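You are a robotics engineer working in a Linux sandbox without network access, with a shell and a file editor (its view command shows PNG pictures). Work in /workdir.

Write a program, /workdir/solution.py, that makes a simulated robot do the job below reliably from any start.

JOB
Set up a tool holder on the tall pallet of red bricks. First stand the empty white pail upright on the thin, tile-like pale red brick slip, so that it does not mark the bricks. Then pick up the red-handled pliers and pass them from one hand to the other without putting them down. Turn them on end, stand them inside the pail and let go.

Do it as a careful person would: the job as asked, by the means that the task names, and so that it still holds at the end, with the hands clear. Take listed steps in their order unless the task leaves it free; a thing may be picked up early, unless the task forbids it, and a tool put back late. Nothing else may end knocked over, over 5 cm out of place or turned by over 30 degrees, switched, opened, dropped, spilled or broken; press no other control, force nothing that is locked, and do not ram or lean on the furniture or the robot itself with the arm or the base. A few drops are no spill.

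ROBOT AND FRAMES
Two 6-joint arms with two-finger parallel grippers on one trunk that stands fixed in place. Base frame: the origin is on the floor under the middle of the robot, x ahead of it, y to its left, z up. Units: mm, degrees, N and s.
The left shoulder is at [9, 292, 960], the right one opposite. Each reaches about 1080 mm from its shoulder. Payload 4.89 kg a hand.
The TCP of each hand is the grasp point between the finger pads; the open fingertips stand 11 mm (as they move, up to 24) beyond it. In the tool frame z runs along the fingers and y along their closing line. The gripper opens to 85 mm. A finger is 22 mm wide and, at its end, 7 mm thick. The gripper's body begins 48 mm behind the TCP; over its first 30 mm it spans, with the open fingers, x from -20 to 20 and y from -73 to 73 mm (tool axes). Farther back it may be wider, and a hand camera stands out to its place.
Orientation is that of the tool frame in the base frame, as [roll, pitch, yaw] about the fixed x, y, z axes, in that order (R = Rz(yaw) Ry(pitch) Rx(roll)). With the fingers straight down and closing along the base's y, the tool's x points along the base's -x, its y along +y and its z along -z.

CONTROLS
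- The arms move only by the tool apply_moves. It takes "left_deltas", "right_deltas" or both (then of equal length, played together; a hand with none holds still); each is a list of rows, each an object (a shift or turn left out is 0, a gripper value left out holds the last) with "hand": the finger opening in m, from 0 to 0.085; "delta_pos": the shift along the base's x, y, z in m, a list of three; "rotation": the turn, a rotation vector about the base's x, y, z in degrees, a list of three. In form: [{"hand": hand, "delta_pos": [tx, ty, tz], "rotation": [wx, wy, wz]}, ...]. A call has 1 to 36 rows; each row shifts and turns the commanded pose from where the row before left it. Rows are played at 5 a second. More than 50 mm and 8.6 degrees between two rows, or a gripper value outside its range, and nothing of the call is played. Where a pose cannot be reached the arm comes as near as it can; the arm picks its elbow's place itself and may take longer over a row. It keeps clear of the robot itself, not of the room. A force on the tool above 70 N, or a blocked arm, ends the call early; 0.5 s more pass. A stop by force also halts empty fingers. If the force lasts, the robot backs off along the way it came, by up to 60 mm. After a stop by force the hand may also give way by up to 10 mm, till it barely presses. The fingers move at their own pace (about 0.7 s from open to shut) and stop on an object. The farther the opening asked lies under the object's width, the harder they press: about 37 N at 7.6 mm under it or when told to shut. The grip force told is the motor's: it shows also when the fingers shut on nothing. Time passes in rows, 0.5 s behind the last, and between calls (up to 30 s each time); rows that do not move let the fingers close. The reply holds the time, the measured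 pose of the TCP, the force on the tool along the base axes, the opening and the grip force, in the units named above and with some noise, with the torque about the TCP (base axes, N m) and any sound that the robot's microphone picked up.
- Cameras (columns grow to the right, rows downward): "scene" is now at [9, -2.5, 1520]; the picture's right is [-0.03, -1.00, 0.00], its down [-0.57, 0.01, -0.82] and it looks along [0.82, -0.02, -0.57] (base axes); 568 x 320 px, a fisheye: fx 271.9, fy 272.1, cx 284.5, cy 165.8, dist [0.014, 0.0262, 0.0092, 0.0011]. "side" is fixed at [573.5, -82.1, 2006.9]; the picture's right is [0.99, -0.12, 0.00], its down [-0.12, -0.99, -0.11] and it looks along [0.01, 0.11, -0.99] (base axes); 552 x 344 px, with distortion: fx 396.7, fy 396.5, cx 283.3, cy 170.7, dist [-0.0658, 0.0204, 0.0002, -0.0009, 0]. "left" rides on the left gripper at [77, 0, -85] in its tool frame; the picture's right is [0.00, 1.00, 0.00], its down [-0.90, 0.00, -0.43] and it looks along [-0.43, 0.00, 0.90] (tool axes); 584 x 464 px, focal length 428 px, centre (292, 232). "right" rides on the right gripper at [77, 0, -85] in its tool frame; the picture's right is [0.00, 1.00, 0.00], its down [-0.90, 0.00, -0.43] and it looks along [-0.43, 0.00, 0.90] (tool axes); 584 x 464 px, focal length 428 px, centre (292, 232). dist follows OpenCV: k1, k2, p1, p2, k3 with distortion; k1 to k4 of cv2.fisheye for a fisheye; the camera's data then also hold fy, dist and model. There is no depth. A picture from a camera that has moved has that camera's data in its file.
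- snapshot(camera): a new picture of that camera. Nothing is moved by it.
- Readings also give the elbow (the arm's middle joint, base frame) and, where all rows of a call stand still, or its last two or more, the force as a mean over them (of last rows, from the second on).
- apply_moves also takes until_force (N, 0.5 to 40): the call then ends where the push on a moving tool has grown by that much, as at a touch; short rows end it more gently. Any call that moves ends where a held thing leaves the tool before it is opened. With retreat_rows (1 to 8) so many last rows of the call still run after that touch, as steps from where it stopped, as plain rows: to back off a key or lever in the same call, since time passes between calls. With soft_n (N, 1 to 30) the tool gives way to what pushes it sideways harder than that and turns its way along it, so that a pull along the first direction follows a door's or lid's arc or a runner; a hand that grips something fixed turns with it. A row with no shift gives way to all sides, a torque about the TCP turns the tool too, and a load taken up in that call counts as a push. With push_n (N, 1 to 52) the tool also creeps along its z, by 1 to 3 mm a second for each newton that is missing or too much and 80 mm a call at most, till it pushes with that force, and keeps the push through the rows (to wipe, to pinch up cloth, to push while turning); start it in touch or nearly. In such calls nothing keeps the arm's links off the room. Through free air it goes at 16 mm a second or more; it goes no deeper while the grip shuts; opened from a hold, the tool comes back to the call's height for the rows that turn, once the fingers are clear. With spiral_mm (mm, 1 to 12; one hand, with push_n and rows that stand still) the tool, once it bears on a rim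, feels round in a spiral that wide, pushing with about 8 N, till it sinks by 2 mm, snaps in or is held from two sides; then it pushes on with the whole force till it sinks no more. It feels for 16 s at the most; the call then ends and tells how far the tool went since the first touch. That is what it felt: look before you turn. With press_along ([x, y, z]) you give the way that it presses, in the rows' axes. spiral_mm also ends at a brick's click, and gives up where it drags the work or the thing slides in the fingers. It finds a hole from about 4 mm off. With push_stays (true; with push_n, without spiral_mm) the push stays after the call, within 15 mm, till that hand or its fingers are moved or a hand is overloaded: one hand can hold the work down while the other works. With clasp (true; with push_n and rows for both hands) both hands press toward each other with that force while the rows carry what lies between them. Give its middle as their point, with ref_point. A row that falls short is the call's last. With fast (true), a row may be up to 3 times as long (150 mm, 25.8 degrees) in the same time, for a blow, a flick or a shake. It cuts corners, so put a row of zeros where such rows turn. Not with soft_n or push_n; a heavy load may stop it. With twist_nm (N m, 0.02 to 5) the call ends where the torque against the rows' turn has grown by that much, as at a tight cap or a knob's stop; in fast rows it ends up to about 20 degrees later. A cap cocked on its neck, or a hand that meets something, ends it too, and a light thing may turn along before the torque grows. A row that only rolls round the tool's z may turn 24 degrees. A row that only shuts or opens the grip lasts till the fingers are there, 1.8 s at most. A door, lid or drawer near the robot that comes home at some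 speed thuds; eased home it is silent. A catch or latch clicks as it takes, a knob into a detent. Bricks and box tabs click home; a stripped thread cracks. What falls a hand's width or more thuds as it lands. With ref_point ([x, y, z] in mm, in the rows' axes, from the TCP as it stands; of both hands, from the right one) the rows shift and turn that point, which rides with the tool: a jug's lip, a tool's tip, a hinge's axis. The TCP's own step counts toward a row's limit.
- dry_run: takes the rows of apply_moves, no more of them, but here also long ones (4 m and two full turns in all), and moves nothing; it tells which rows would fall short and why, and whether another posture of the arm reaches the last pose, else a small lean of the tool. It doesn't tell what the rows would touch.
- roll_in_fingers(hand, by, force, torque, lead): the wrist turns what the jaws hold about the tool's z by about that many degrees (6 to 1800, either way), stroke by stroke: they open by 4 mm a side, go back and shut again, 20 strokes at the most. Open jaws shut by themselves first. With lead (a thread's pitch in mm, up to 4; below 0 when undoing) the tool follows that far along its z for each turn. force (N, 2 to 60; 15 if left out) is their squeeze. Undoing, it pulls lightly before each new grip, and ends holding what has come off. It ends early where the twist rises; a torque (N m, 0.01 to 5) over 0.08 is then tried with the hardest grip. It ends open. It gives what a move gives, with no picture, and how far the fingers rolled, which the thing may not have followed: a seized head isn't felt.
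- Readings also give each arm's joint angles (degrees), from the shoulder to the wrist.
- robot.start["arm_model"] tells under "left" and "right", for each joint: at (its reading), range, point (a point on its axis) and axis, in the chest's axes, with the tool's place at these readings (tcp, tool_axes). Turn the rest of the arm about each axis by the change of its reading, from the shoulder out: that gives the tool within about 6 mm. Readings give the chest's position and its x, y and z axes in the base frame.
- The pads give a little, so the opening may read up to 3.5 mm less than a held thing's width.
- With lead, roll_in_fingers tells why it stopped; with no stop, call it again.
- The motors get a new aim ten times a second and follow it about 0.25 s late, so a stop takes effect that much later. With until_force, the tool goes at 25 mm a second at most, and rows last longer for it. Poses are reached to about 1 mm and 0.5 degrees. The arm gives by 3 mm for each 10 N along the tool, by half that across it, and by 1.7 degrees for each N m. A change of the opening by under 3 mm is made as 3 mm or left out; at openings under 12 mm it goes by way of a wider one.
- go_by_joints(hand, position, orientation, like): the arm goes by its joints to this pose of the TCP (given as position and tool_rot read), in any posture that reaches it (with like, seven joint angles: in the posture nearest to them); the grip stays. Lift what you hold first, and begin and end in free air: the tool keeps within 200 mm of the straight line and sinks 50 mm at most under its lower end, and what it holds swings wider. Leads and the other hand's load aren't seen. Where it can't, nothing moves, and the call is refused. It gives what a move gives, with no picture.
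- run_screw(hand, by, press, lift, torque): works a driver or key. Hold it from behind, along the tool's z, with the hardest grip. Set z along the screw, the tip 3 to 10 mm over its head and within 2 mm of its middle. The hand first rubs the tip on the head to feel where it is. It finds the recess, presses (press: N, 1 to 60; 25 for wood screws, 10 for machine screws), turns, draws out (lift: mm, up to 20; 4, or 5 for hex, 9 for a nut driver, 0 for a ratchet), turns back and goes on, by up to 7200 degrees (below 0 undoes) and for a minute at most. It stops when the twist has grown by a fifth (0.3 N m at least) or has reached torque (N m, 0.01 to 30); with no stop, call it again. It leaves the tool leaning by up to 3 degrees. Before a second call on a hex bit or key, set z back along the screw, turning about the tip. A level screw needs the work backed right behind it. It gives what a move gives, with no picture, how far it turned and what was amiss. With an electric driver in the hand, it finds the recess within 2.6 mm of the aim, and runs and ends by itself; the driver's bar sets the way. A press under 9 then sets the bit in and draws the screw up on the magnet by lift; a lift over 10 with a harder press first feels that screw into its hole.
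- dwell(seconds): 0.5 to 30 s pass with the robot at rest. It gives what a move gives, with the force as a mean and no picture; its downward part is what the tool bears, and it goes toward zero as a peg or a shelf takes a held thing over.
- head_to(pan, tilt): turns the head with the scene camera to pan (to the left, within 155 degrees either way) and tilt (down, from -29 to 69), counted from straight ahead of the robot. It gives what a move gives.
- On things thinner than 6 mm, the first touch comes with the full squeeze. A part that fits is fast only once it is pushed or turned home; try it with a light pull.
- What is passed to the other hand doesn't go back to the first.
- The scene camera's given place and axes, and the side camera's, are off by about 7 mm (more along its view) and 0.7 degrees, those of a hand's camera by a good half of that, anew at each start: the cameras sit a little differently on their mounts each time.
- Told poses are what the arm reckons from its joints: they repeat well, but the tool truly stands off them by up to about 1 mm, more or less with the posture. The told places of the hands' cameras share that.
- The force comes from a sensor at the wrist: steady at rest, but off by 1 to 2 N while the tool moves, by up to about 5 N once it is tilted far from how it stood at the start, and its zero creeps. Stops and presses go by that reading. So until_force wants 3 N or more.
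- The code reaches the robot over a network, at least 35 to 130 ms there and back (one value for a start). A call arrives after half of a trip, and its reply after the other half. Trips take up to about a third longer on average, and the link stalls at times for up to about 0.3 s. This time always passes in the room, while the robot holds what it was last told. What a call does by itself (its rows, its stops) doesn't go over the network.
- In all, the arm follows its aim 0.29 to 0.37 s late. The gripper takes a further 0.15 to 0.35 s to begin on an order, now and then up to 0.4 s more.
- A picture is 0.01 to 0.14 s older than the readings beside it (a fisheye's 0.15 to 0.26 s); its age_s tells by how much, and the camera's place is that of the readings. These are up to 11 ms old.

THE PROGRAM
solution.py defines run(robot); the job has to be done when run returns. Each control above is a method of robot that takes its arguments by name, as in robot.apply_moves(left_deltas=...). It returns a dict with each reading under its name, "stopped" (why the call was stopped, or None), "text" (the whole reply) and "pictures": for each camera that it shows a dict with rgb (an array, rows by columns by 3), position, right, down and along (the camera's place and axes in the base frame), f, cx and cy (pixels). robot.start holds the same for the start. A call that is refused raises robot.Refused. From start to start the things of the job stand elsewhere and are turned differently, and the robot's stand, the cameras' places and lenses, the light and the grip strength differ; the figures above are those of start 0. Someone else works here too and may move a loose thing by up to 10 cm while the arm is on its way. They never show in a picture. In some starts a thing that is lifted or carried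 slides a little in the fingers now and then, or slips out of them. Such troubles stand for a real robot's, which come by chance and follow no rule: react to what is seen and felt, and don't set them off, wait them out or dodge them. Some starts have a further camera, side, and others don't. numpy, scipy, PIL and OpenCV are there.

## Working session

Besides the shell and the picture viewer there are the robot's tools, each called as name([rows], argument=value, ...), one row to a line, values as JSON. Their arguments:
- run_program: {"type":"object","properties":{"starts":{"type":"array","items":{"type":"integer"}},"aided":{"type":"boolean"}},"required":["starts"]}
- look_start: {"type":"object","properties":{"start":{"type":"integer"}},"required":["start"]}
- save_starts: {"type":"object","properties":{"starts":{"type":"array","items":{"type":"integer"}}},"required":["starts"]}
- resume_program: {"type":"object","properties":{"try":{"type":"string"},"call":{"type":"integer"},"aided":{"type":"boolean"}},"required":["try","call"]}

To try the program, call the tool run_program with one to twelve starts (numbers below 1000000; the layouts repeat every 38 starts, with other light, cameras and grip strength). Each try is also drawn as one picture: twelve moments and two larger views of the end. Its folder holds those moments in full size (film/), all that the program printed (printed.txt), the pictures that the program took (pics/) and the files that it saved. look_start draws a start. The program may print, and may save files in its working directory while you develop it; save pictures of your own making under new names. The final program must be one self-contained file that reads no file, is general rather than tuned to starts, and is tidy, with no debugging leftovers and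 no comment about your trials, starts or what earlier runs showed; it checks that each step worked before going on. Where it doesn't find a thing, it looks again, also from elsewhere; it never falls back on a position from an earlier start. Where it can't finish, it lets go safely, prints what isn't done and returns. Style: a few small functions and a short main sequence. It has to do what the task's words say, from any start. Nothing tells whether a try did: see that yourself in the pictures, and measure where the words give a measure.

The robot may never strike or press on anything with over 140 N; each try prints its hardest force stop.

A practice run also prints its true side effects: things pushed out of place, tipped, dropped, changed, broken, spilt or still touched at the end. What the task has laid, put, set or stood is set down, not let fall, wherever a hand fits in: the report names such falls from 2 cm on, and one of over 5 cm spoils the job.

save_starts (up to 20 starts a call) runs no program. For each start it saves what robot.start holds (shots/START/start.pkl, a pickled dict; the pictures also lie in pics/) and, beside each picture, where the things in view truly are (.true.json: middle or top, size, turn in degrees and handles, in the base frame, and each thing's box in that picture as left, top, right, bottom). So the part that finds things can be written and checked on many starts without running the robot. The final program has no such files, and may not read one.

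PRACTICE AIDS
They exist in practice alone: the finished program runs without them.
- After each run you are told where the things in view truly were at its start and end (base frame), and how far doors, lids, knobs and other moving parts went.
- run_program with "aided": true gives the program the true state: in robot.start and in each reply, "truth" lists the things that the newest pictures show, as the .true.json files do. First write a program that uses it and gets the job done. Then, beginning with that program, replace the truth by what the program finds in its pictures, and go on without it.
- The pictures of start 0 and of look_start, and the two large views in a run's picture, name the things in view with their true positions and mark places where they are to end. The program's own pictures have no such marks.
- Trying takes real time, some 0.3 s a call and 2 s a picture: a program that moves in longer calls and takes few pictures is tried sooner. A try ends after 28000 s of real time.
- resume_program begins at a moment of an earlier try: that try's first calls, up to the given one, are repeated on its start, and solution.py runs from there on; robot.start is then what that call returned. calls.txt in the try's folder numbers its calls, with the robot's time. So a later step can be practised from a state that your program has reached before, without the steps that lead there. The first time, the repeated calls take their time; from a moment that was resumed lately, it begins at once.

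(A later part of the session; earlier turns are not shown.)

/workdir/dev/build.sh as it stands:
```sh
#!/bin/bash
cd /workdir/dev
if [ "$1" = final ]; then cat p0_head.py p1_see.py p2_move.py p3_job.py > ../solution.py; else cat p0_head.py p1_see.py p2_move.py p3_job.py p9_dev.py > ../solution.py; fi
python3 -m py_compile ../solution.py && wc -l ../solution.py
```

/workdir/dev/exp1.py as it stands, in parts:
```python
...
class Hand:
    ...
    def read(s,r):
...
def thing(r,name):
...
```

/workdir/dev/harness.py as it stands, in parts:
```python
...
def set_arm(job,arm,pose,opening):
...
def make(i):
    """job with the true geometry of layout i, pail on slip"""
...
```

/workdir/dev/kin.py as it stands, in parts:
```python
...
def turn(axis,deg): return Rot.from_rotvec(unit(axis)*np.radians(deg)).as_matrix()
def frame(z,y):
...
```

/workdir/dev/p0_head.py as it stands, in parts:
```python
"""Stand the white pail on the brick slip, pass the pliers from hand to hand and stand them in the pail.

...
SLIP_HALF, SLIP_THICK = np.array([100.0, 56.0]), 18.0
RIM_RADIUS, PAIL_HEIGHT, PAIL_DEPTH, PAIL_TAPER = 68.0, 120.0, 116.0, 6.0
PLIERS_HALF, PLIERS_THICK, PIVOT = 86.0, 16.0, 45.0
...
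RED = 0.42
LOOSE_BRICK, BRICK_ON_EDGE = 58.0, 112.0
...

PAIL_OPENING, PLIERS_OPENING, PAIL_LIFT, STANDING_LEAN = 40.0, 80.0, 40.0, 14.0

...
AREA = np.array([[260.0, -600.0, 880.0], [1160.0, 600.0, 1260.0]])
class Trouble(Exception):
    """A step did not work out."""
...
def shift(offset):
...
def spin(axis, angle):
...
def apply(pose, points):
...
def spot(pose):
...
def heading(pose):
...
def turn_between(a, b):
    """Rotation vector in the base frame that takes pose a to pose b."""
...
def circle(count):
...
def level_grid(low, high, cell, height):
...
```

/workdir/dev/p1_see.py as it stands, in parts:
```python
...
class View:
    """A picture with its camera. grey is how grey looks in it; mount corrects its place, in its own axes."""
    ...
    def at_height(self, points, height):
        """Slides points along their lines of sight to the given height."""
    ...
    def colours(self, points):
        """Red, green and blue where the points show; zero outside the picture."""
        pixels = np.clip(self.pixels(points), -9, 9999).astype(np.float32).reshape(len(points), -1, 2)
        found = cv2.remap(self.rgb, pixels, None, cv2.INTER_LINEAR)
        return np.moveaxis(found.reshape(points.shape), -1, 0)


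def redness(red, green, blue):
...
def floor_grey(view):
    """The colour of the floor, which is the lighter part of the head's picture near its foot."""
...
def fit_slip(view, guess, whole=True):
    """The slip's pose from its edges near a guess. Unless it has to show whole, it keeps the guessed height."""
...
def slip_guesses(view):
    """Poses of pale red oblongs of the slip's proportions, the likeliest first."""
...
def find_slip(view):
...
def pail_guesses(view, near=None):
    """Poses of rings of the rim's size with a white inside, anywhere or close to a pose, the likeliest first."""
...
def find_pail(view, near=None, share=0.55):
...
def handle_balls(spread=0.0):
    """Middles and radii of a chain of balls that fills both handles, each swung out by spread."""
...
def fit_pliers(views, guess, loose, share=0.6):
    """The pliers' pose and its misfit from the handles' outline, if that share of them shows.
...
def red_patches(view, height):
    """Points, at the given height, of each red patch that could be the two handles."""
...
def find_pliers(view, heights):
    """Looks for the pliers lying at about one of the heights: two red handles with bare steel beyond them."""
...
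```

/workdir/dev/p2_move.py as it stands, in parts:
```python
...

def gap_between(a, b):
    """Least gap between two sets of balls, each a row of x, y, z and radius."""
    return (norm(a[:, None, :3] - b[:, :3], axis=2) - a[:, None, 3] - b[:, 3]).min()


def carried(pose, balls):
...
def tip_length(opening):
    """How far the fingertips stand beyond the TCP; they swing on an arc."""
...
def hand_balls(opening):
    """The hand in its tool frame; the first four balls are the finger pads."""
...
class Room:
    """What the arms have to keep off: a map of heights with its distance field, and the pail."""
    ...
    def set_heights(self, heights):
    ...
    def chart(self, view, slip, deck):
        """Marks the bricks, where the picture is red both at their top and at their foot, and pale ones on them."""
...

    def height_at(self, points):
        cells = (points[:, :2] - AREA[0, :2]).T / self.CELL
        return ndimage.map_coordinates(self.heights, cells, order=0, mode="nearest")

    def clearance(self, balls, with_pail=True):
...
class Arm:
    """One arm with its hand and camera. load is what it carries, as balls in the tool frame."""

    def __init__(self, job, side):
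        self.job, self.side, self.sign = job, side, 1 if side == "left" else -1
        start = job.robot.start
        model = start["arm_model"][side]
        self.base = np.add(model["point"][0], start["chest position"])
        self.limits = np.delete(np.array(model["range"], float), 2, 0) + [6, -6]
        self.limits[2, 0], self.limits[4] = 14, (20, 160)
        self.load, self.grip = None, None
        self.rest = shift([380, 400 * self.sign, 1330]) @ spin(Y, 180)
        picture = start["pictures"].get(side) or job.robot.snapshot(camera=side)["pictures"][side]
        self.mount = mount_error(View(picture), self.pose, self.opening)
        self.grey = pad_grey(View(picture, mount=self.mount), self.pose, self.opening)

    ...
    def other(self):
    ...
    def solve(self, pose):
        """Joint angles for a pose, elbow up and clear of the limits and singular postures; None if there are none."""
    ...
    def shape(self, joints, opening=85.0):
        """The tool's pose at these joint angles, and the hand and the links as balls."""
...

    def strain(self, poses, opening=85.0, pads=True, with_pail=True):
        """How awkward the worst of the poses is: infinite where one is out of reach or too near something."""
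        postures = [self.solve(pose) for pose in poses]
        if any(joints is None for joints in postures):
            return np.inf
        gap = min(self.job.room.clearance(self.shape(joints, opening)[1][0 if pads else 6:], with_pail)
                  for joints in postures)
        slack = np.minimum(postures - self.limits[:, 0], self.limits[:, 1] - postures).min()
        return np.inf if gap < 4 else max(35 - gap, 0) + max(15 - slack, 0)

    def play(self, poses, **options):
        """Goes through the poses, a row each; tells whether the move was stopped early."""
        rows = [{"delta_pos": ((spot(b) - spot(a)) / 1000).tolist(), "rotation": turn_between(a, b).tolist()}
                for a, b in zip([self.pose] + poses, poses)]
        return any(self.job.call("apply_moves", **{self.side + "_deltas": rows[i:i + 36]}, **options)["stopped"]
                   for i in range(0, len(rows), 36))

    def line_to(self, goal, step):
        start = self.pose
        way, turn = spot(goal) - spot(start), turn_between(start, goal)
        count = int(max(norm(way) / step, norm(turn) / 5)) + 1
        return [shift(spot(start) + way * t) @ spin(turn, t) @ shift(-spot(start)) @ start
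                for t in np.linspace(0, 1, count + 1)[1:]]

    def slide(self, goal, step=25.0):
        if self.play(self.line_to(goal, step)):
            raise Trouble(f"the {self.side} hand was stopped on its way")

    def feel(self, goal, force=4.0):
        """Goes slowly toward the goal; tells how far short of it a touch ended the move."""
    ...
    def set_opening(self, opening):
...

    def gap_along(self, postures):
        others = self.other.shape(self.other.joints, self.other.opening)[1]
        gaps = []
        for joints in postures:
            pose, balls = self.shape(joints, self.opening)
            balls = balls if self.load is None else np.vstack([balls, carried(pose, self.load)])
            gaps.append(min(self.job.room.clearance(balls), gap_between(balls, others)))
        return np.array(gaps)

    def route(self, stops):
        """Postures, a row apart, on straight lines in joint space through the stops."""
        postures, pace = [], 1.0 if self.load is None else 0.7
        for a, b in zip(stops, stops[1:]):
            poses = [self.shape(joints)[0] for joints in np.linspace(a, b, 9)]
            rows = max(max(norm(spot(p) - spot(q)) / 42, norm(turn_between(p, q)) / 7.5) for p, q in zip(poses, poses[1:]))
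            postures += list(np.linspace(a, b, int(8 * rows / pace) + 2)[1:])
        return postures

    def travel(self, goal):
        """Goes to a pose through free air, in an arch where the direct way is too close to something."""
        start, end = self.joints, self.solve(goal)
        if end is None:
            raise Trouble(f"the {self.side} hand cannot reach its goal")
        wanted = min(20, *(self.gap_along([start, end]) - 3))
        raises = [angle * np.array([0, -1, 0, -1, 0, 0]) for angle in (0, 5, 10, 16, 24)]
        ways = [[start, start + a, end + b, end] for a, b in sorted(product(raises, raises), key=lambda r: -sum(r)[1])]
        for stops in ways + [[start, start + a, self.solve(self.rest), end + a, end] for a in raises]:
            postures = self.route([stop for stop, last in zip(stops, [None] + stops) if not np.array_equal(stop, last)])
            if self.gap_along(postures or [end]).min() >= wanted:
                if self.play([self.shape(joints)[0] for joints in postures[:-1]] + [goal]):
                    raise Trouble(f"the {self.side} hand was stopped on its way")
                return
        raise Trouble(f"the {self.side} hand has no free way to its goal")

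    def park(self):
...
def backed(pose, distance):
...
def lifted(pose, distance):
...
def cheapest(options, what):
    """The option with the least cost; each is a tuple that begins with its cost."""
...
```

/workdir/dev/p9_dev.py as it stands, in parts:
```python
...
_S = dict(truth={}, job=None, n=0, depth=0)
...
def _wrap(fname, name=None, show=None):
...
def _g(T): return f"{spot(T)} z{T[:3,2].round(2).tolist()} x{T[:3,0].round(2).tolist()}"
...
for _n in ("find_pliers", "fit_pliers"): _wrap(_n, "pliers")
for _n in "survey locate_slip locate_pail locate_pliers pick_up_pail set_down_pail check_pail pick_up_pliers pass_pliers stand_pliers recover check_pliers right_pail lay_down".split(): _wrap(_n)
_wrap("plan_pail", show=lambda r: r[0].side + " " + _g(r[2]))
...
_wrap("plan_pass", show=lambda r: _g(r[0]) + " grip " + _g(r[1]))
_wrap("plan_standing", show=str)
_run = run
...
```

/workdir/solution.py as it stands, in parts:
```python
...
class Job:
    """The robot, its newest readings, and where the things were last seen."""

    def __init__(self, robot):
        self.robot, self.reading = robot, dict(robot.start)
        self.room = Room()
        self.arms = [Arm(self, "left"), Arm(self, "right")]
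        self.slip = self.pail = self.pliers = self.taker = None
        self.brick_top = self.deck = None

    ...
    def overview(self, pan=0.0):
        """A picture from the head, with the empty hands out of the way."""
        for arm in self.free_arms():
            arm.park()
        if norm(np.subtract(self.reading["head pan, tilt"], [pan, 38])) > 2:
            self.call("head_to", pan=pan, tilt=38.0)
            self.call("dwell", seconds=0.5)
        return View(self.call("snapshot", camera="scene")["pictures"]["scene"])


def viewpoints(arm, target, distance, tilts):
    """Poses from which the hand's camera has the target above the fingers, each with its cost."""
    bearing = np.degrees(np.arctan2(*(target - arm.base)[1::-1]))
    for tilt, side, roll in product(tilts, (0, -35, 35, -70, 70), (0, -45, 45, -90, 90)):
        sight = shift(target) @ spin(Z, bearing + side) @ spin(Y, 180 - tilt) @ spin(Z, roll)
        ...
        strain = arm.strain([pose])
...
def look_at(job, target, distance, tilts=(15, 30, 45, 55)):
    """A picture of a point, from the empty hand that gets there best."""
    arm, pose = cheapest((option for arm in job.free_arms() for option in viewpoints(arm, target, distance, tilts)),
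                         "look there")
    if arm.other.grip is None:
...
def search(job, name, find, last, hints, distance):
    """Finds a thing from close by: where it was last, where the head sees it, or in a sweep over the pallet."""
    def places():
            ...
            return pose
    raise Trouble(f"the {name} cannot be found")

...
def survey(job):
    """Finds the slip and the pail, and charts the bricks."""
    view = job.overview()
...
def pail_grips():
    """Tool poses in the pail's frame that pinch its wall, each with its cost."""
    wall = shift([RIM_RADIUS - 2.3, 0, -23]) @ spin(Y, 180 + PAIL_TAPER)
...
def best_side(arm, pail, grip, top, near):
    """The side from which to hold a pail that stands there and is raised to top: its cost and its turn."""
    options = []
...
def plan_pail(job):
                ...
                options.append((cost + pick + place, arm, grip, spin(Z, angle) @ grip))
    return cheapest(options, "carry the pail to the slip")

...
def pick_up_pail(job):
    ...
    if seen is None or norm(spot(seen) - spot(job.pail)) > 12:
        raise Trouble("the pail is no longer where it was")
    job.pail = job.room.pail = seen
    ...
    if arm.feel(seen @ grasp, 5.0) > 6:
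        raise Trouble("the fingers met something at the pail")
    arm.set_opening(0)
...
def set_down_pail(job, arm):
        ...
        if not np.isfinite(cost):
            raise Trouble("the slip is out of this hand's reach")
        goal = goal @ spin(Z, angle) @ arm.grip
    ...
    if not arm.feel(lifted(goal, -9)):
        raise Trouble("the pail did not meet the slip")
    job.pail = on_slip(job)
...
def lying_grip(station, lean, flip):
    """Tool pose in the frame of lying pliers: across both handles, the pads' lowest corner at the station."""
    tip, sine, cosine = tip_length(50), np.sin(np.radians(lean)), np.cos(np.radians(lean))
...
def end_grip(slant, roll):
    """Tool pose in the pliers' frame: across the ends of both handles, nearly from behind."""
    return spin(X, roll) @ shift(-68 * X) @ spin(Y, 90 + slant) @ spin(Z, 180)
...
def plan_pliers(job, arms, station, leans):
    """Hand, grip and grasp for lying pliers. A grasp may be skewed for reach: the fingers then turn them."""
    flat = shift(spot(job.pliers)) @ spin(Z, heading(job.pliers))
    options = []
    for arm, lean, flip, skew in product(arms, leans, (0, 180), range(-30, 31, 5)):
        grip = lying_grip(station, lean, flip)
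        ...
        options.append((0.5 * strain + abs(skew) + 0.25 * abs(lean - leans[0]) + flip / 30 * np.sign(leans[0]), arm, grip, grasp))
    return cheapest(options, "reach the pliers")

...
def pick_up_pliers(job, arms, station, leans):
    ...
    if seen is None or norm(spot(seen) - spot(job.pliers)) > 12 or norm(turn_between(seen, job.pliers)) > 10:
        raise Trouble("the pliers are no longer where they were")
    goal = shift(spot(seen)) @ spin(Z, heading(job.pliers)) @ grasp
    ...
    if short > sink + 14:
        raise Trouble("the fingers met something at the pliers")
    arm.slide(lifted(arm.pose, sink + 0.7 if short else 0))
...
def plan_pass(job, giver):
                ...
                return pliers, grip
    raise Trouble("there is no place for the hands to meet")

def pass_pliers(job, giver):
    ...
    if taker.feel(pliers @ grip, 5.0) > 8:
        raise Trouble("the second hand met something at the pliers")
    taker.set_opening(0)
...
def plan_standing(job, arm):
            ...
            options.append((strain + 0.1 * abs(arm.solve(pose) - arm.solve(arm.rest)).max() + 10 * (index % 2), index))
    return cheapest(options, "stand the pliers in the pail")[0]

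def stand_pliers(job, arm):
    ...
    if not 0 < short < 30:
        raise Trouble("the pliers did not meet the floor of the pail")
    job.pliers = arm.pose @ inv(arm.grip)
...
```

```bash
cd /workdir/dev; cp p3_job.py p3_job.v1; python3 - <<'EOF'
s=open('p1_see.py').read()
s=s.replace('''        found = cv2.remap(self.rgb, pixels, None, cv2.INTER_LINEAR)
''','''        found = cv2.remap(self.rgb, pixels, None, cv2.INTER_LINEAR)
        found[np.any((pixels < 0) | (pixels > np.subtract(self.rgb.shape[1::-1], 1)), -1)] = 0
''')
open('p1_see.py','w').write(s)

s=open('p2_move.py').read()
s=s.replace('''    def height_at(self, points):''','''    def chart_around(self, view, point, top):
        """Adds the bricks that a picture from above shows around a point."""
        red, green, _ = view.colours(self.grid + top * Z)
        near = norm((self.grid - point)[..., :2], axis=-1) < 220
        bricks = ndimage.binary_opening(near & (red > 1.4 * green + 8))
        self.set_heights(np.where(bricks, np.maximum(self.heights, top), self.heights))

    def height_at(self, points):''')
s=s.replace('''        wanted = min(20, *(self.gap_along([start, end]) - 3))
''','''        first, last = self.gap_along([start, end])
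        if last < 0:
            raise Trouble(f"the {self.side} hand has no room at its goal")
        wanted = min(20, first - 3, last - 3)
''').replace("for stop, last in zip(stops, [None] + stops) if not np.array_equal(stop, last)","for stop, prior in zip(stops, [None] + stops) if not np.array_equal(stop, prior)")
open('p2_move.py','w').write(s)
EOF
cat > p3_job.py <<'EOF'
# ---------------------------------------------------------------- looking around

class Job:
    """The robot, its newest readings, and where the things were last seen."""

    def __init__(self, robot):
        self.robot, self.reading = robot, dict(robot.start)
        self.room = Room()
        self.arms = [Arm(self, "left"), Arm(self, "right")]
        self.slip = self.pail = self.pliers = self.brick_top = self.deck = None
        self.taker, self.pliers_stand = None, False

    def call(self, control, **arguments):
        try:
            reply = getattr(self.robot, control)(**arguments)
        except self.robot.Refused as refusal:
            raise Trouble(f"{control} was refused: {refusal}") from refusal
        self.reading.update(reply)
        return reply

    def free_arms(self):
        return [arm for arm in self.arms if arm.thing is None]

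    def holder(self, thing):
        return next((arm for arm in self.arms if arm.thing == thing), None)

    def overview(self, pan=0.0):
        """A picture from the head, with the empty hands out of the way."""
        for arm in self.free_arms():
            arm.park()
        if norm(np.subtract(self.reading["head pan, tilt"], [pan, 38])) > 2:
            self.call("head_to", pan=pan, tilt=38.0)
            self.call("dwell", seconds=0.5)
        picture = self.call("snapshot", camera="scene")["pictures"]["scene"]
        return View(picture, floor_grey(View(picture)))


def viewpoints(arm, target, distance, tilts):
    """Poses from which the hand's camera has the target above the fingers, each with its cost."""
    bearing = np.degrees(np.arctan2(*(target - arm.base)[1::-1]))
    for tilt, side, roll in product(tilts, (0, -35, 35, -70, 70), (0, -45, 45, -90, 90)):
        sight = shift(target) @ spin(Z, bearing + side) @ spin(Y, 180 - tilt) @ spin(Z, roll)
        pose = backed(sight, distance) @ spin(Y, 20) @ shift([-77, 0, 85])
        strain = arm.strain([pose])
        if np.isfinite(strain) and (arm.other.thing is None or arm.gap_along([arm.solve(pose)])[0] > 25):
            yield strain + abs(tilt - tilts[0]) + 0.15 * abs(arm.solve(pose) - arm.joints).max(), arm, pose


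def look_at(job, target, distance, tilts=(15, 30, 45, 55)):
    """A picture of a point, from the empty hand that gets there best."""
    options = (option for arm in job.free_arms() for option in viewpoints(arm, target, distance, tilts))
    arm, pose = cheapest(options, "look there")
    if arm.other.thing is None:
        arm.other.park()
    if arm.opening < 78:
        arm.set_opening(85)
    arm.travel(pose)
    return arm.view()


def search(job, name, find, last, hints, distance):
    """Finds a thing from close by: where it was last, where the head sees it, or in a sweep over the pallet."""
    def places():
        if last is not None:
            yield spot(last)
        for pan in (0, 20, -20):
            yield from hints(job.overview(pan))
        yield from (np.array([x, y, AREA[:, 2].mean()]) for y in (0, 200, -200, 400, -400) for x in (480, 680, 880))

    for place in places():
        try:
            view = look_at(job, place, distance)
            pose = find(view)
            if pose is not None and norm(spot(pose) - place) > 70:
                view = look_at(job, spot(pose), distance)
                pose = find(view)
        except Trouble:
            continue
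        if pose is not None:
            return pose, view
    raise Trouble(f"the {name} cannot be found")


def locate_slip(job):
    def hints(view):
        return [spot(pose) for pose in [find_slip(view)] + slip_guesses(view)[:1] if pose is not None]

    job.slip, _ = search(job, "brick slip", find_slip, job.slip, hints, 330)


def locate_pail(job):
    job.pail, view = search(job, "pail", find_pail, job.pail, lambda view: map(spot, pail_guesses(view)[:1]), 270)
    job.room.pail = job.pail
    job.room.chart_around(view, spot(job.pail), job.brick_top)


def locate_pliers(job):
    heights = job.brick_top + PLIERS_THICK / 2, job.deck + PLIERS_THICK / 2

    def hints(view):
        patches = sorted(red_patches(view, heights[0]), key=lambda patch: -job.room.height_at(patch).mean())
        return [view.at_height(patch.mean(0), height) for patch in patches[:2] for height in heights]

    job.pliers, _ = search(job, "pliers", lambda view: find_pliers(view, heights), job.pliers, hints, 270)


def survey(job):
    """Finds the slip and the pail, and charts the bricks."""
    view = job.overview()
    locate_slip(job)
    job.brick_top = job.slip[2, 3] - SLIP_THICK
    job.deck = job.brick_top - BRICK_ON_EDGE
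    job.room.chart(view, job.slip, job.deck)
    locate_pail(job)


def inspect(job):
    """Looks at the pail, at what shows of the slip under it, and for the pliers in it."""
    view = look_at(job, spot(job.pail) - 40 * Z, 340, (30, 20, 40, 50))
    pail, slip = find_pail(view, job.pail), fit_slip(view, job.slip, whole=False)
    if pail is None:
        locate_pail(job)
        view = look_at(job, spot(job.pail) - 40 * Z, 340, (30, 20, 40, 50))
        slip = fit_slip(view, job.slip, whole=False)
    else:
        job.pail = job.room.pail = pail
    if slip is not None:
        job.slip = slip
    elif abs(job.pail[2, 3] - on_slip(job)[2, 3]) > 9:
        locate_slip(job)
    job.pliers_stand = job.taker is not None and job.taker.thing is None and pliers_in_pail(view, job.pail)


# ---------------------------------------------------------------- the pail

def pail_grips():
    """Tool poses in the pail's frame that pinch its wall, each with its cost."""
    wall = shift([RIM_RADIUS - 2.8, 0, -28]) @ spin(Y, 180 + PAIL_TAPER)
    return [(abs(lean), wall @ spin(Z, flip) @ spin(Y, lean)) for lean in (0, 15, -15, 30, -30) for flip in (90, -90)]


def on_slip(job):
    return shift(spot(job.slip) + PAIL_HEIGHT * Z)


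def pail_is_on_slip(job):
    along, across, up = abs(apply(inv(job.slip), spot(job.pail)) - PAIL_HEIGHT * Z)
    return along < 25 and across < 4.5 and up < 9


def best_side(arm, pail, grip, top, near):
    """The side from which to hold a pail that stands there and is raised to top: its cost and its turn."""
    options = []
    for angle in range(0, 360, 15):
        pose = pail @ spin(Z, angle) @ grip
        strain = arm.strain([pose, lifted(pose, top - pail[2, 3]), backed(pose, 90)], PAIL_OPENING, with_pail=False)
        if np.isfinite(strain):
            options.append((2 * strain + 0.1 * abs(arm.solve(pose) - near).max(), angle))
    return min(options, default=(np.inf, 0))


def plan_pail(job):
    top = max(job.pail[2, 3], on_slip(job)[2, 3]) + PAIL_LIFT
    options = []
    for arm, (cost, grip) in product(job.free_arms(), pail_grips()):
        if cost < min(options, key=lambda option: option[0], default=(np.inf,))[0]:
            pick, angle = best_side(arm, job.pail, grip, top, arm.joints)
            if np.isfinite(pick):
                place = best_side(arm, on_slip(job), grip, top, arm.solve(job.pail @ spin(Z, angle) @ grip))[0]
                options.append((cost + pick + place, arm, grip, spin(Z, angle) @ grip))
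    return cheapest(options, "carry the pail to the slip")


def pick_up_pail(job):
    arm, grip, grasp = plan_pail(job)
    arm.other.park()
    arm.set_opening(PAIL_OPENING)
    arm.travel(backed(job.pail @ grasp, 90))
    seen = find_pail(arm.view(), job.pail, 0.45)
    if seen is None or norm(spot(seen) - spot(job.pail)) > 12:
        raise Trouble("the pail is no longer where it was")
    job.pail = job.room.pail = seen
    arm.slide(backed(seen @ grasp, 57))
    if arm.feel(seen @ grasp, 5.0) > 6:
        raise Trouble("the fingers met something at the pail")
    arm.take("pail", grip)
    job.room.pail = None
    arm.lift(max(on_slip(job)[2, 3] - seen[2, 3], 0) + PAIL_LIFT)


def set_down_pail(job, arm):
    goal = on_slip(job)
    cost, angle = best_side(arm, goal, arm.grip, goal[2, 3] + PAIL_LIFT, arm.joints)
    if not np.isfinite(cost):
        put_down(job, arm)
        raise Trouble("the slip is out of this hand's reach")
    goal = goal @ spin(Z, angle) @ arm.grip
    arm.travel(lifted(goal, PAIL_LIFT))
    seen = fit_slip(arm.view(), job.slip, whole=False)
    if seen is None or norm(spot(seen) - spot(job.slip)) > 6:
        raise Trouble("the slip is no longer where it was")
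    if not arm.feel(lifted(goal, -10)):
        arm.slide(lifted(goal, PAIL_LIFT))
        raise Trouble("the pail did not meet the slip")
    job.pail = job.room.pail = on_slip(job)
    arm.let_go(PAIL_OPENING, 90)
    inspect(job)


# ---------------------------------------------------------------- the pliers

def lying_grip(station, lean, flip):
    """Tool pose in the frame of lying pliers: across both handles, the pads' lowest corner at the station."""
    corner = shift([station, 0, 1 - PLIERS_THICK / 2]) @ spin(Y, 180 + lean)
    return corner @ shift([11 * np.sign(lean), 0, -tip_length(50)]) @ spin(Z, flip)


def end_grip(slant, roll):
    """Tool pose in the pliers' frame: across the ends of both handles, nearly from behind."""
    return spin(X, roll) @ shift(-66 * X) @ spin(Y, 90 + slant) @ spin(Z, 180)


def plan_pliers(job):
    """Hand, grip and grasp for lying pliers. A grasp may be skewed for reach: the fingers then turn them.

    They are taken by their middle, which leaves the ends free for the pass; after it, by their ends.
    """
    flat = shift(spot(job.pliers)) @ spin(Z, heading(job.pliers))
    arms, station = (job.arms, -5) if job.taker is None else ([job.taker], -62)
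    leans = (40, 50, 57, 30, 15, 0, -15, -30) if job.taker is None else (-50, -57, -40, -30)
    options = []
    for arm, lean, flip, skew in product(arms, leans, (0, 180), range(-30, 31, 5)):
        grip = lying_grip(station, lean, flip)
        grasp = shift(station * X) @ spin(Z, skew) @ shift(-station * X) @ grip
        pose = flat @ grasp
        strain = arm.strain([pose, lifted(pose, 25), backed(lifted(pose, 15), 70)], PLIERS_OPENING, pads=False)
        cost = 0.5 * strain + abs(skew) + 0.25 * abs(lean - leans[0]) + flip / 30 * np.sign(leans[0])
        options.append((cost, arm, grip, grasp))
    return cheapest(options, "reach the pliers")


def see_held_pliers(arm, views):
    """Measures how the pliers sit between the pads, and keeps that as the hand's grip."""
    guesses = (arm.pose @ spin(Y, droop) @ inv(arm.grip) for droop in (0, 25, -25, 50, -50))
    fits = (fit_pliers(views, guess, np.array([10, 3, 8, 6, 12, 5, 0.3]), 0.75)[0] for guess in guesses)
    for pose in (fit for fit in fits if fit is not None):
        x, _, z = apply(inv(arm.pose) @ pose, handle_balls()[0]).T
        if arm.grips("pliers") and np.any((abs(x) < 14) & (abs(z - tip_length(arm.opening) + 18) < 22)):
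            arm.grip = inv(pose) @ arm.pose
            return pose
    raise Trouble("the pliers do not show between the fingers")


def pick_up_pliers(job):
    locate_pliers(job)
    arm, grip, grasp = plan_pliers(job)
    arm.other.park()
    arm.set_opening(PLIERS_OPENING)
    arm.travel(backed(lifted(job.pliers @ grasp, 15), 70))
    seen = fit_pliers([arm.view()], job.pliers, np.array([8, 8, 8, 0.5, 0.5, 8, 1.0]))[0]
    if seen is None or norm(spot(seen) - spot(job.pliers)) > 12 or norm(turn_between(seen, job.pliers)) > 10:
        raise Trouble("the pliers are no longer where they were")
    goal = shift(spot(seen)) @ spin(Z, heading(seen)) @ grasp
    sink = (tip_length(50) - tip_length(PLIERS_OPENING)) * -goal[2, 2]
    arm.slide(lifted(goal, 18))
    short = arm.feel(lifted(goal, -14))
    if short > sink + 18:
        raise Trouble("the fingers met something at the pliers")
    arm.slide(lifted(arm.pose, sink + 0.5) if short else lifted(goal, -5))
    arm.take("pliers", grip)
    arm.lift(max(job.brick_top - seen[2, 3], 0) + 45)
    see_held_pliers(arm, [arm.view()])


def meeting_places(job, giver):
    """Poses of the pliers for the pass, the best first: low, well within the bricks and away from the pail."""
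    places, rings = [], np.vstack([circle(12) * radius for radius in (40, 80, 120)])
    for point in level_grid([500, -320], [901, 201], 40, job.brick_top).reshape(-1, 3):
        cost = (100 * np.mean(job.room.height_at(point + rings) < job.brick_top - 20)
                + 0.2 * max(150 - norm((point - spot(job.pail))[:2]), 0) + 0.02 * norm(point - spot(giver.pose)))
        places += [(cost + rise / 6 + abs(yaw - 90) / 6 + abs(dip - 10) / 5, *(point + rise * Z), yaw * giver.sign, dip)
                   for rise, yaw, dip in product((50, 80, 120, 170, 230), (60, 90, 120), (-10, 10, 25, 40))]
    return (shift(place[1:4]) @ spin(Z, place[4]) @ spin(Y, place[5]) for place in sorted(places))


def plan_pass(job, giver):
    taker, held = giver.other, carried(giver.grip, hand_balls(giver.opening))
    for slant, roll in ((20, 0), (35, 0), (0, 0), (20, 180), (35, 180)):
        grip = end_grip(slant, roll)
        if gap_between(carried(grip, hand_balls(PLIERS_OPENING)), held) < 0:
            continue
        for pliers in meeting_places(job, giver):
            give, take = pliers @ giver.grip, pliers @ grip
            postures = giver.solve(give), taker.solve(take)
            if (all(joints is not None for joints in postures)
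                    and job.room.clearance(carried(pliers, SHAPES["pliers"])) > 20
                    and taker.strain([take, backed(take, 70)]) < 14 and giver.strain([give, backed(give, 60)]) < 14
                    and gap_between(giver.shape(postures[0])[1][8:], taker.shape(postures[1])[1][8:]) > 10):
                return pliers, grip
    raise Trouble("there is no place for the hands to meet")


def pass_pliers(job, giver):
    taker = giver.other
    taker.park()
    pliers, grip = plan_pass(job, giver)
    giver.travel(pliers @ giver.grip)
    if norm(spot(see_held_pliers(giver, [giver.view()])) - spot(pliers)) > 5:
        giver.slide(pliers @ giver.grip)
    taker.set_opening(PLIERS_OPENING)
    taker.travel(backed(pliers @ grip, 70))
    job.pliers = see_held_pliers(giver, [giver.view(), taker.view()])
    if norm(spot(job.pliers) - spot(pliers)) > 20 or norm(turn_between(job.pliers, pliers)) > 15:
        raise Trouble("the pliers have turned in the fingers")
    taker.slide(backed(job.pliers @ grip, 45))
    if taker.feel(job.pliers @ grip, 5.0) > 8:
        raise Trouble("the second hand met something at the pliers")
    taker.take("pliers", grip)
    see_held_pliers(taker, [taker.view()])
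    job.taker = taker
    giver.let_go(PLIERS_OPENING, 60)
    giver.park()


def on_end(pail, side, roll, lean, foot, depth):
    """Pose of pliers that lean toward a side of the pail, their tip that far off its axis and under its rim."""
    return (pail @ spin(Z, side) @ shift([foot, 0, -depth]) @ spin(Y, 90 + lean) @ spin(X, roll)
            @ shift(-PLIERS_HALF * X))


def standing(pail, side, roll, lean):
    """Pose of pliers with their jaws on the pail's floor and their handles just short of its rim."""
    return on_end(pail, side, roll, lean, 49.0 - PAIL_DEPTH * np.tan(np.radians(lean)), PAIL_DEPTH)


def plan_standing(job, arm):
    """How the pliers are to stand, and their pose before they enter the pail."""
    for lean in (14, 19, 24):
        options = []
        for side, roll, more in product(range(0, 360, 15), (0, 180), (0, 15, 30)):
            entry = on_end(job.pail, side, roll, lean + more, 10, -30)
            start, end = entry @ arm.grip, standing(job.pail, side, roll, lean) @ arm.grip
            strain = arm.strain([start, end, lifted(end, 40), backed(end, 55)], 70, pads=False)
            if np.isfinite(strain):
                effort = 0.1 * abs(arm.solve(start) - arm.joints).max()
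                options.append((strain + effort + more / 3, (side, roll, lean), entry))
        if options:
            break
    return cheapest(options, "stand the pliers in the pail")


def lower_into_pail(arm, pliers):
    arm.slide(lifted(pliers @ arm.grip, 40), 15)
    see_held_pliers(arm, [arm.view()])
    arm.slide(lifted(pliers @ arm.grip, 22), 10)
    if not 0 < arm.feel(lifted(pliers @ arm.grip, -12)) < 30:
        raise Trouble("the pliers did not meet the floor of the pail")


def stand_pliers(job, arm):
    arm.other.park()
    see_held_pliers(arm, [arm.view()])
    way, entry = plan_standing(job, arm)
    arm.travel(entry @ arm.grip)
    view, pail = arm.view(), job.pail
    if norm(spot(see_held_pliers(arm, [view])) - spot(entry)) > 8:
        way, entry = plan_standing(job, arm)
        arm.travel(entry @ arm.grip)
        view = arm.view()
    seen = find_pail(view, pail, 0.4)
    if seen is None:
        inspect(job)
        arm.other.park()
        seen = job.pail
    if norm(spot(seen) - spot(pail)) > 12:
        raise Trouble("the pail is no longer where it was")
    try:
        lower_into_pail(arm, standing(shift([*seen[:2, 3], pail[2, 3]]), *way))
    except Trouble:
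        arm.slide(entry @ arm.grip, 15)
        raise
    job.pliers = None
    arm.let_go(85, 55)
    inspect(job)


def pliers_in_pail(view, pail):
    """Whether the picture shows the pliers on end, with their jaws down in the pail."""
    guesses = [standing(pail, side, 0, lean) for side in range(0, 360, 10) for lean in (10, 16, 24)]
    guesses.sort(key=lambda pose: -(redness(*view.colours(apply(pose, handle_balls()[0]))) > RED).mean())
    for guess in guesses[:4]:
        pose = fit_pliers([view], guess, np.array([3, 10, 10, 25, 6, 8, 0.5]), 0.35)[0]
        if pose is not None:
            tip = apply(inv(pail) @ pose, PLIERS_HALF * X)
            if norm(tip[:2]) < RIM_RADIUS and abs(tip[2] + PAIL_DEPTH) < 20 and pose[2, 0] < -0.7:
                return True
    return False


# ---------------------------------------------------------------- the job

def put_down(job, arm):
    """Lowers what a hand holds onto the pallet and lets go: the pail where it stood, the pliers on the bricks."""
    giver = arm.other if arm is job.taker else arm
    places = ([lifted(job.pail, PAIL_LIFT) @ spin(Z, angle) for angle in range(0, 360, 15)]
              if arm.thing == "pail" else meeting_places(job, giver))
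    poses = (place @ arm.grip for place in places)
    arm.travel(next((pose for pose in poses if arm.strain([pose, lifted(pose, -40)], 60) < 30), arm.pose))
    if not arm.feel(lifted(arm.pose, -260)):
        raise Trouble(f"there is nothing to set the {arm.thing} on")
    arm.let_go(PAIL_OPENING if arm.thing == "pail" else PLIERS_OPENING, 70)


def clear_hands(job):
    """Notes what has left the hands, and takes the empty ones out of the way."""
    job.call("dwell", seconds=1.0)
    if all(arm.thing == "pliers" and arm.grips("pliers") for arm in job.arms):
        loose = job.taker.other if job.taker else max(job.arms, key=lambda arm: -arm.grip[0, 3])
        loose.let_go(PLIERS_OPENING, 60)
    for arm in job.arms:
        if arm.thing is not None and arm.opening < 1.2:
            arm.thing = None
        if arm.thing is None:
            arm.withdraw()


def look_again(job):
    if job.holder("pail"):
        job.holder("pail").park()
        locate_slip(job)
    elif job.pail is not None:
        inspect(job)


def next_step(job):
    """The step that is due, or None when the job is done."""
    if job.pail is None:
        return survey
    if job.holder("pail"):
        return lambda job: set_down_pail(job, job.holder("pail"))
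    if not pail_is_on_slip(job) and not job.pliers_stand:
        return pick_up_pail
    if job.holder("pliers"):
        return lambda job: (stand_pliers if job.taker else pass_pliers)(job, job.holder("pliers"))
    return None if job.pliers_stand else pick_up_pliers


def finish(job):
    for arm in job.arms:
        try:
            if arm.thing is not None:
                put_down(job, arm)
            arm.park()
        except Trouble as trouble:
            print(f"While clearing the {arm.side} hand: {trouble}.")
    placed = job.pail is not None and pail_is_on_slip(job)
    undone = [step for step, done in (("standing the pail on the slip", placed), ("passing the pliers", job.taker),
                                      ("standing the pliers in the pail", job.pliers_stand)) if not done]
    print("Not done: " + "; ".join(undone) + "." if undone else "The pliers stand in the pail on the slip.")


def run(robot):
    job, troubles, upset = Job(robot), 0, False
    for _ in range(30):
        try:
            if upset:
                clear_hands(job)
                look_again(job)
            step, upset = next_step(job), False
            if step is None:
                break
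            step(job)
        except Trouble as trouble:
            print(f"Trouble: {trouble}.")
            troubles, upset = troubles + 1, True
            if troubles > 8:
                break
    finish(job)
EOF
python3 - <<'EOF'
s=open('/workdir/dev/p2_move.py').read()
s=s.replace('''    """One arm with its hand and camera. load is what it carries, as balls in the tool frame."""''','''    """One arm with its hand and camera. It may hold a thing; grip is then the tool's pose in the thing's frame."""''')
s=s.replace("self.load, self.grip = None, None","self.thing, self.grip = None, None")
s=s.replace('''            balls = balls if self.load is None else np.vstack([balls, carried(pose, self.load)])
            gaps.append(min(self.job.room.clearance(balls), gap_between(balls, others)))''','''            gaps.append(min(self.job.room.clearance(balls), gap_between(balls, others)))''')
s=s.replace('''        others = self.other.shape(self.other.joints, self.other.opening)[1]
        gaps = []
        for joints in postures:
            pose, balls = self.shape(joints, self.opening)
''','''        others, gaps = self.other.bulk(self.other.joints), []
        for balls in map(self.bulk, postures):
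''')
s=s.replace('''    def strain(self,''','''    def bulk(self, joints):
        """The arm and what it holds, as balls."""
        pose, balls = self.shape(joints, self.opening)
        return balls if self.thing is None else np.vstack([balls, carried(pose @ inv(self.grip), SHAPES[self.thing])])

    def strain(self,''')
s=s.replace("1.0 if self.load is None else 0.7","1.0 if self.thing is None else 0.7")
a=s.index("    def play(self"); b=s.index("    def line_to")
s=s[:a]+'''    def play(self, poses, **options):
        """Goes through the poses, a row each; tells whether a touch that was asked for ended the move."""
        rows = [{"delta_pos": ((spot(b) - spot(a)) / 1000).tolist(), "rotation": turn_between(a, b).tolist()}
                for a, b in zip([self.pose] + poses, poses)]
        for first in range(0, len(rows), 36):
            reply = self.job.call("apply_moves", **{self.side + "_deltas": rows[first:first + 36]}, **options)
            if reply["stopped"] and options and "as was asked" in reply["stopped"]:
                return True
            if reply["stopped"]:
                raise Trouble(reply["stopped"].split(";")[0])
        return False

'''+s[b:]
s=s.replace('''        if self.play(self.line_to(goal, step)):
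            raise Trouble(f"the {self.side} hand was stopped on its way")
''','''        self.play(self.line_to(goal, step))
''')
s=s.replace('''                if self.play([self.shape(joints)[0] for joints in postures[:-1]] + [goal]):
                    raise Trouble(f"the {self.side} hand was stopped on its way")
''','''                self.play([self.shape(joints)[0] for joints in postures[:-1]] + [goal])
''')
s=s.replace('''    def gap_along(self''','''    def grips(self, thing):
        """Whether the opening is that of a grip on the thing."""
        return 1.2 < self.opening < 12 if thing == "pail" else 18 < self.opening < 64

    def take(self, thing, grip):
        self.set_opening(0)
        if not self.grips(thing):
            self.set_opening(PAIL_OPENING if thing == "pail" else PLIERS_OPENING)
            raise Trouble(f"the {self.side} hand missed the {thing}")
        self.thing, self.grip = thing, grip

    def let_go(self, opening, distance):
        self.thing = None
        self.set_opening(opening)
        self.slide(backed(self.pose, distance), 20)

    def lift(self, height):
        """Lifts the hand, drawing it in toward its shoulder as far as the reach requires."""
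        inward, top = (self.base - spot(self.pose)) * [1, 1, 0], lifted(self.pose, height)
        goals = (shift(inward * share) @ top for share in np.arange(0, 0.2, 0.005))
        self.slide(next((goal for goal in goals if self.solve(goal) is not None), top), 18)

    def withdraw(self):
        """Backs the empty hand off whatever it is at, and parks it."""
        if norm(spot(self.pose) - spot(self.rest)) > 20:
            goals = (backed(self.pose, distance) for distance in (70, 45, 20))
            self.slide(next((goal for goal in goals if np.isfinite(self.strain([goal], pads=False))), self.pose))
            self.park()

    def gap_along(self''')
s=s.replace('''def gap_between(a, b):''','''# The pail and the pliers as balls in their own frames, each a row of x, y, z and radius.
SHAPES = {"pail": np.array([(*(radius * point + depth * Z), 18) for point in circle(8)
                            for radius, depth in ((52, -20), (48, -60), (42, -102))]),
          "pliers": np.array([(x, y, 0, 14.0) for x in (-74, -40, -5) for y in (-16, 16)]
                             + [(x, 0, 0, 12) for x in (30, 52, 74)])}


def gap_between(a, b):''').replace('"""Least gap between two sets of balls, each a row of x, y, z and radius."""','"""Least gap between two sets of balls."""')
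open('/workdir/dev/p2_move.py','w').write(s)
s=open('/workdir/dev/p0_head.py').read()
s=s.replace("PAIL_OPENING, PLIERS_OPENING, PAIL_LIFT, STANDING_LEAN = 40.0, 80.0, 40.0, 14.0","PAIL_OPENING, PLIERS_OPENING, PAIL_LIFT = 40.0, 80.0, 40.0")
open('/workdir/dev/p0_head.py','w').write(s)
s=open('/workdir/dev/p9_dev.py').read()
s=s.replace('check_pail pick_up_pliers pass_pliers stand_pliers recover check_pliers right_pail lay_down','inspect pick_up_pliers pass_pliers stand_pliers clear_hands look_again put_down')
s=s.replace('_wrap("plan_standing", show=str)','_wrap("plan_standing", show=lambda r: str(r[0]) + _g(r[1]))\n_wrap("pliers_in_pail", show=str)\n_wrap("see_held_pliers", show=lambda r: "grip " + " ".join(_g(a.grip) for a in _S["job"].arms if a.thing))')
open('/workdir/dev/p9_dev.py','w').write(s)
EOF
./build.sh
cat > t_plan.py <<'EOF'
from harness import *
def og(station,lean,flip):
    tip, sine, cosine = tip_length(50), np.sin(np.radians(lean)), np.cos(np.radians(lean))
    corner = shift([station, 0, 1 - PLIERS_THICK / 2])
    return corner @ shift([tip * sine - 11 * np.sign(lean) * cosine, 0, tip * cosine + 11 * abs(sine)]) @ spin(Y, 180 + lean) @ spin(Z, flip)
print(max(abs(og(-5,l,f)-lying_grip(-5,l,f)).max() for l in (40,-50,0) for f in (0,180)))
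for i in (0,2,10,22,27,28,29,36):
    job=make(i); giver,grip,grasp=plan_pliers(job); giver.grip=grip; giver.thing='pliers'; set_arm(job,giver,lifted(job.pliers@grasp,20),50)
    t=time.time(); P,g=plan_pass(job,giver); taker=giver.other
    o=f'{i} {giver.side} pass {apply(inv(job.F),spot(P))+[0,0,18]} h{heading(P):.0f} dip{np.degrees(np.arcsin(-P[2,0])):.0f} {time.time()-t:.1f}s '
    set_arm(job,taker,P@g,55); taker.thing='pliers'; giver.thing=None
    for s in (-40,-20,-10,0,10,20,40,60):
        taker.grip=end_grip(s,0)
        try: w,e=plan_standing(job,taker); o+=f' {s}:{w[0]}/{w[1]}/{w[2]}/{90-np.degrees(np.arcsin(-e[2,0])):.0f}'
        except Trouble: o+=f' {s}:X'
    print(o)
EOF
python3 t_plan.py
```

```text
1197 ../solution.py
3.552713678800501e-15
0 left pass [204.8 -10.6  80. ] h90 dip10 0.1s  -40:270/180/14/14 -20:270/180/14/14 -10:255/180/14/14 0:240/180/14/14 10:180/0/14/14 20:180/0/14/14 40:0/180/14/14 60:210/0/14/14
2 left pass [179.   42.8  50. ] h90 dip10 0.1s  -40:270/180/14/14 -20:270/180/14/14 -10:255/180/14/14 0:255/180/14/14 10:240/180/14/14 20:180/0/14/14 40:0/180/14/14 60:165/0/14/14
10 left pass [ -1.6  84.9 170. ] h90 dip25 0.4s  -40:240/180/14/14 -20:225/180/14/14 -10:240/180/14/29 0:180/0/14/29 10:165/0/14/29 20:180/0/14/14 40:165/0/14/14 60:150/0/14/14
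22 left pass [ 82.2  79.2 170. ] h90 dip25 0.4s  -40:255/180/14/14 -20:240/180/14/14 -10:225/180/14/14 0:240/180/14/29 10:165/0/14/14 20:165/0/14/14 40:165/0/14/14 60:150/0/14/14
27 left pass [194.4  50.1  50. ] h90 dip10 0.2s  -40:270/180/14/14 -20:255/180/14/14 -10:225/180/14/14 0:255/180/14/29 10:180/0/14/14 20:180/0/14/14 40:180/0/14/14 60:195/0/14/14
28 left pass [ 19.5  93.3 170. ] h90 dip25 0.4s  -40:240/180/14/14 -20:225/180/14/14 -10:240/180/14/29 0:225/180/14/29 10:165/0/14/29 20:165/0/14/14 40:165/0/14/14 60:150/0/14/14
29 left pass [213.   5.  50.] h90 dip10 0.1s  -40:270/180/14/14 -20:255/180/14/14 -10:240/180/14/14 0:255/180/14/29 10:180/0/14/14 20:180/0/14/14 40:195/0/14/14 60:180/0/14/14
36 left pass [ -20.2 -170.4  170. ] h90 dip10 0.4s  -40:255/180/14/14 -20:240/180/14/14 -10:225/180/14/14 0:195/0/14/29 10:195/0/14/14 20:195/0/14/14 40:225/0/14/14 60:165/0/14/14
```

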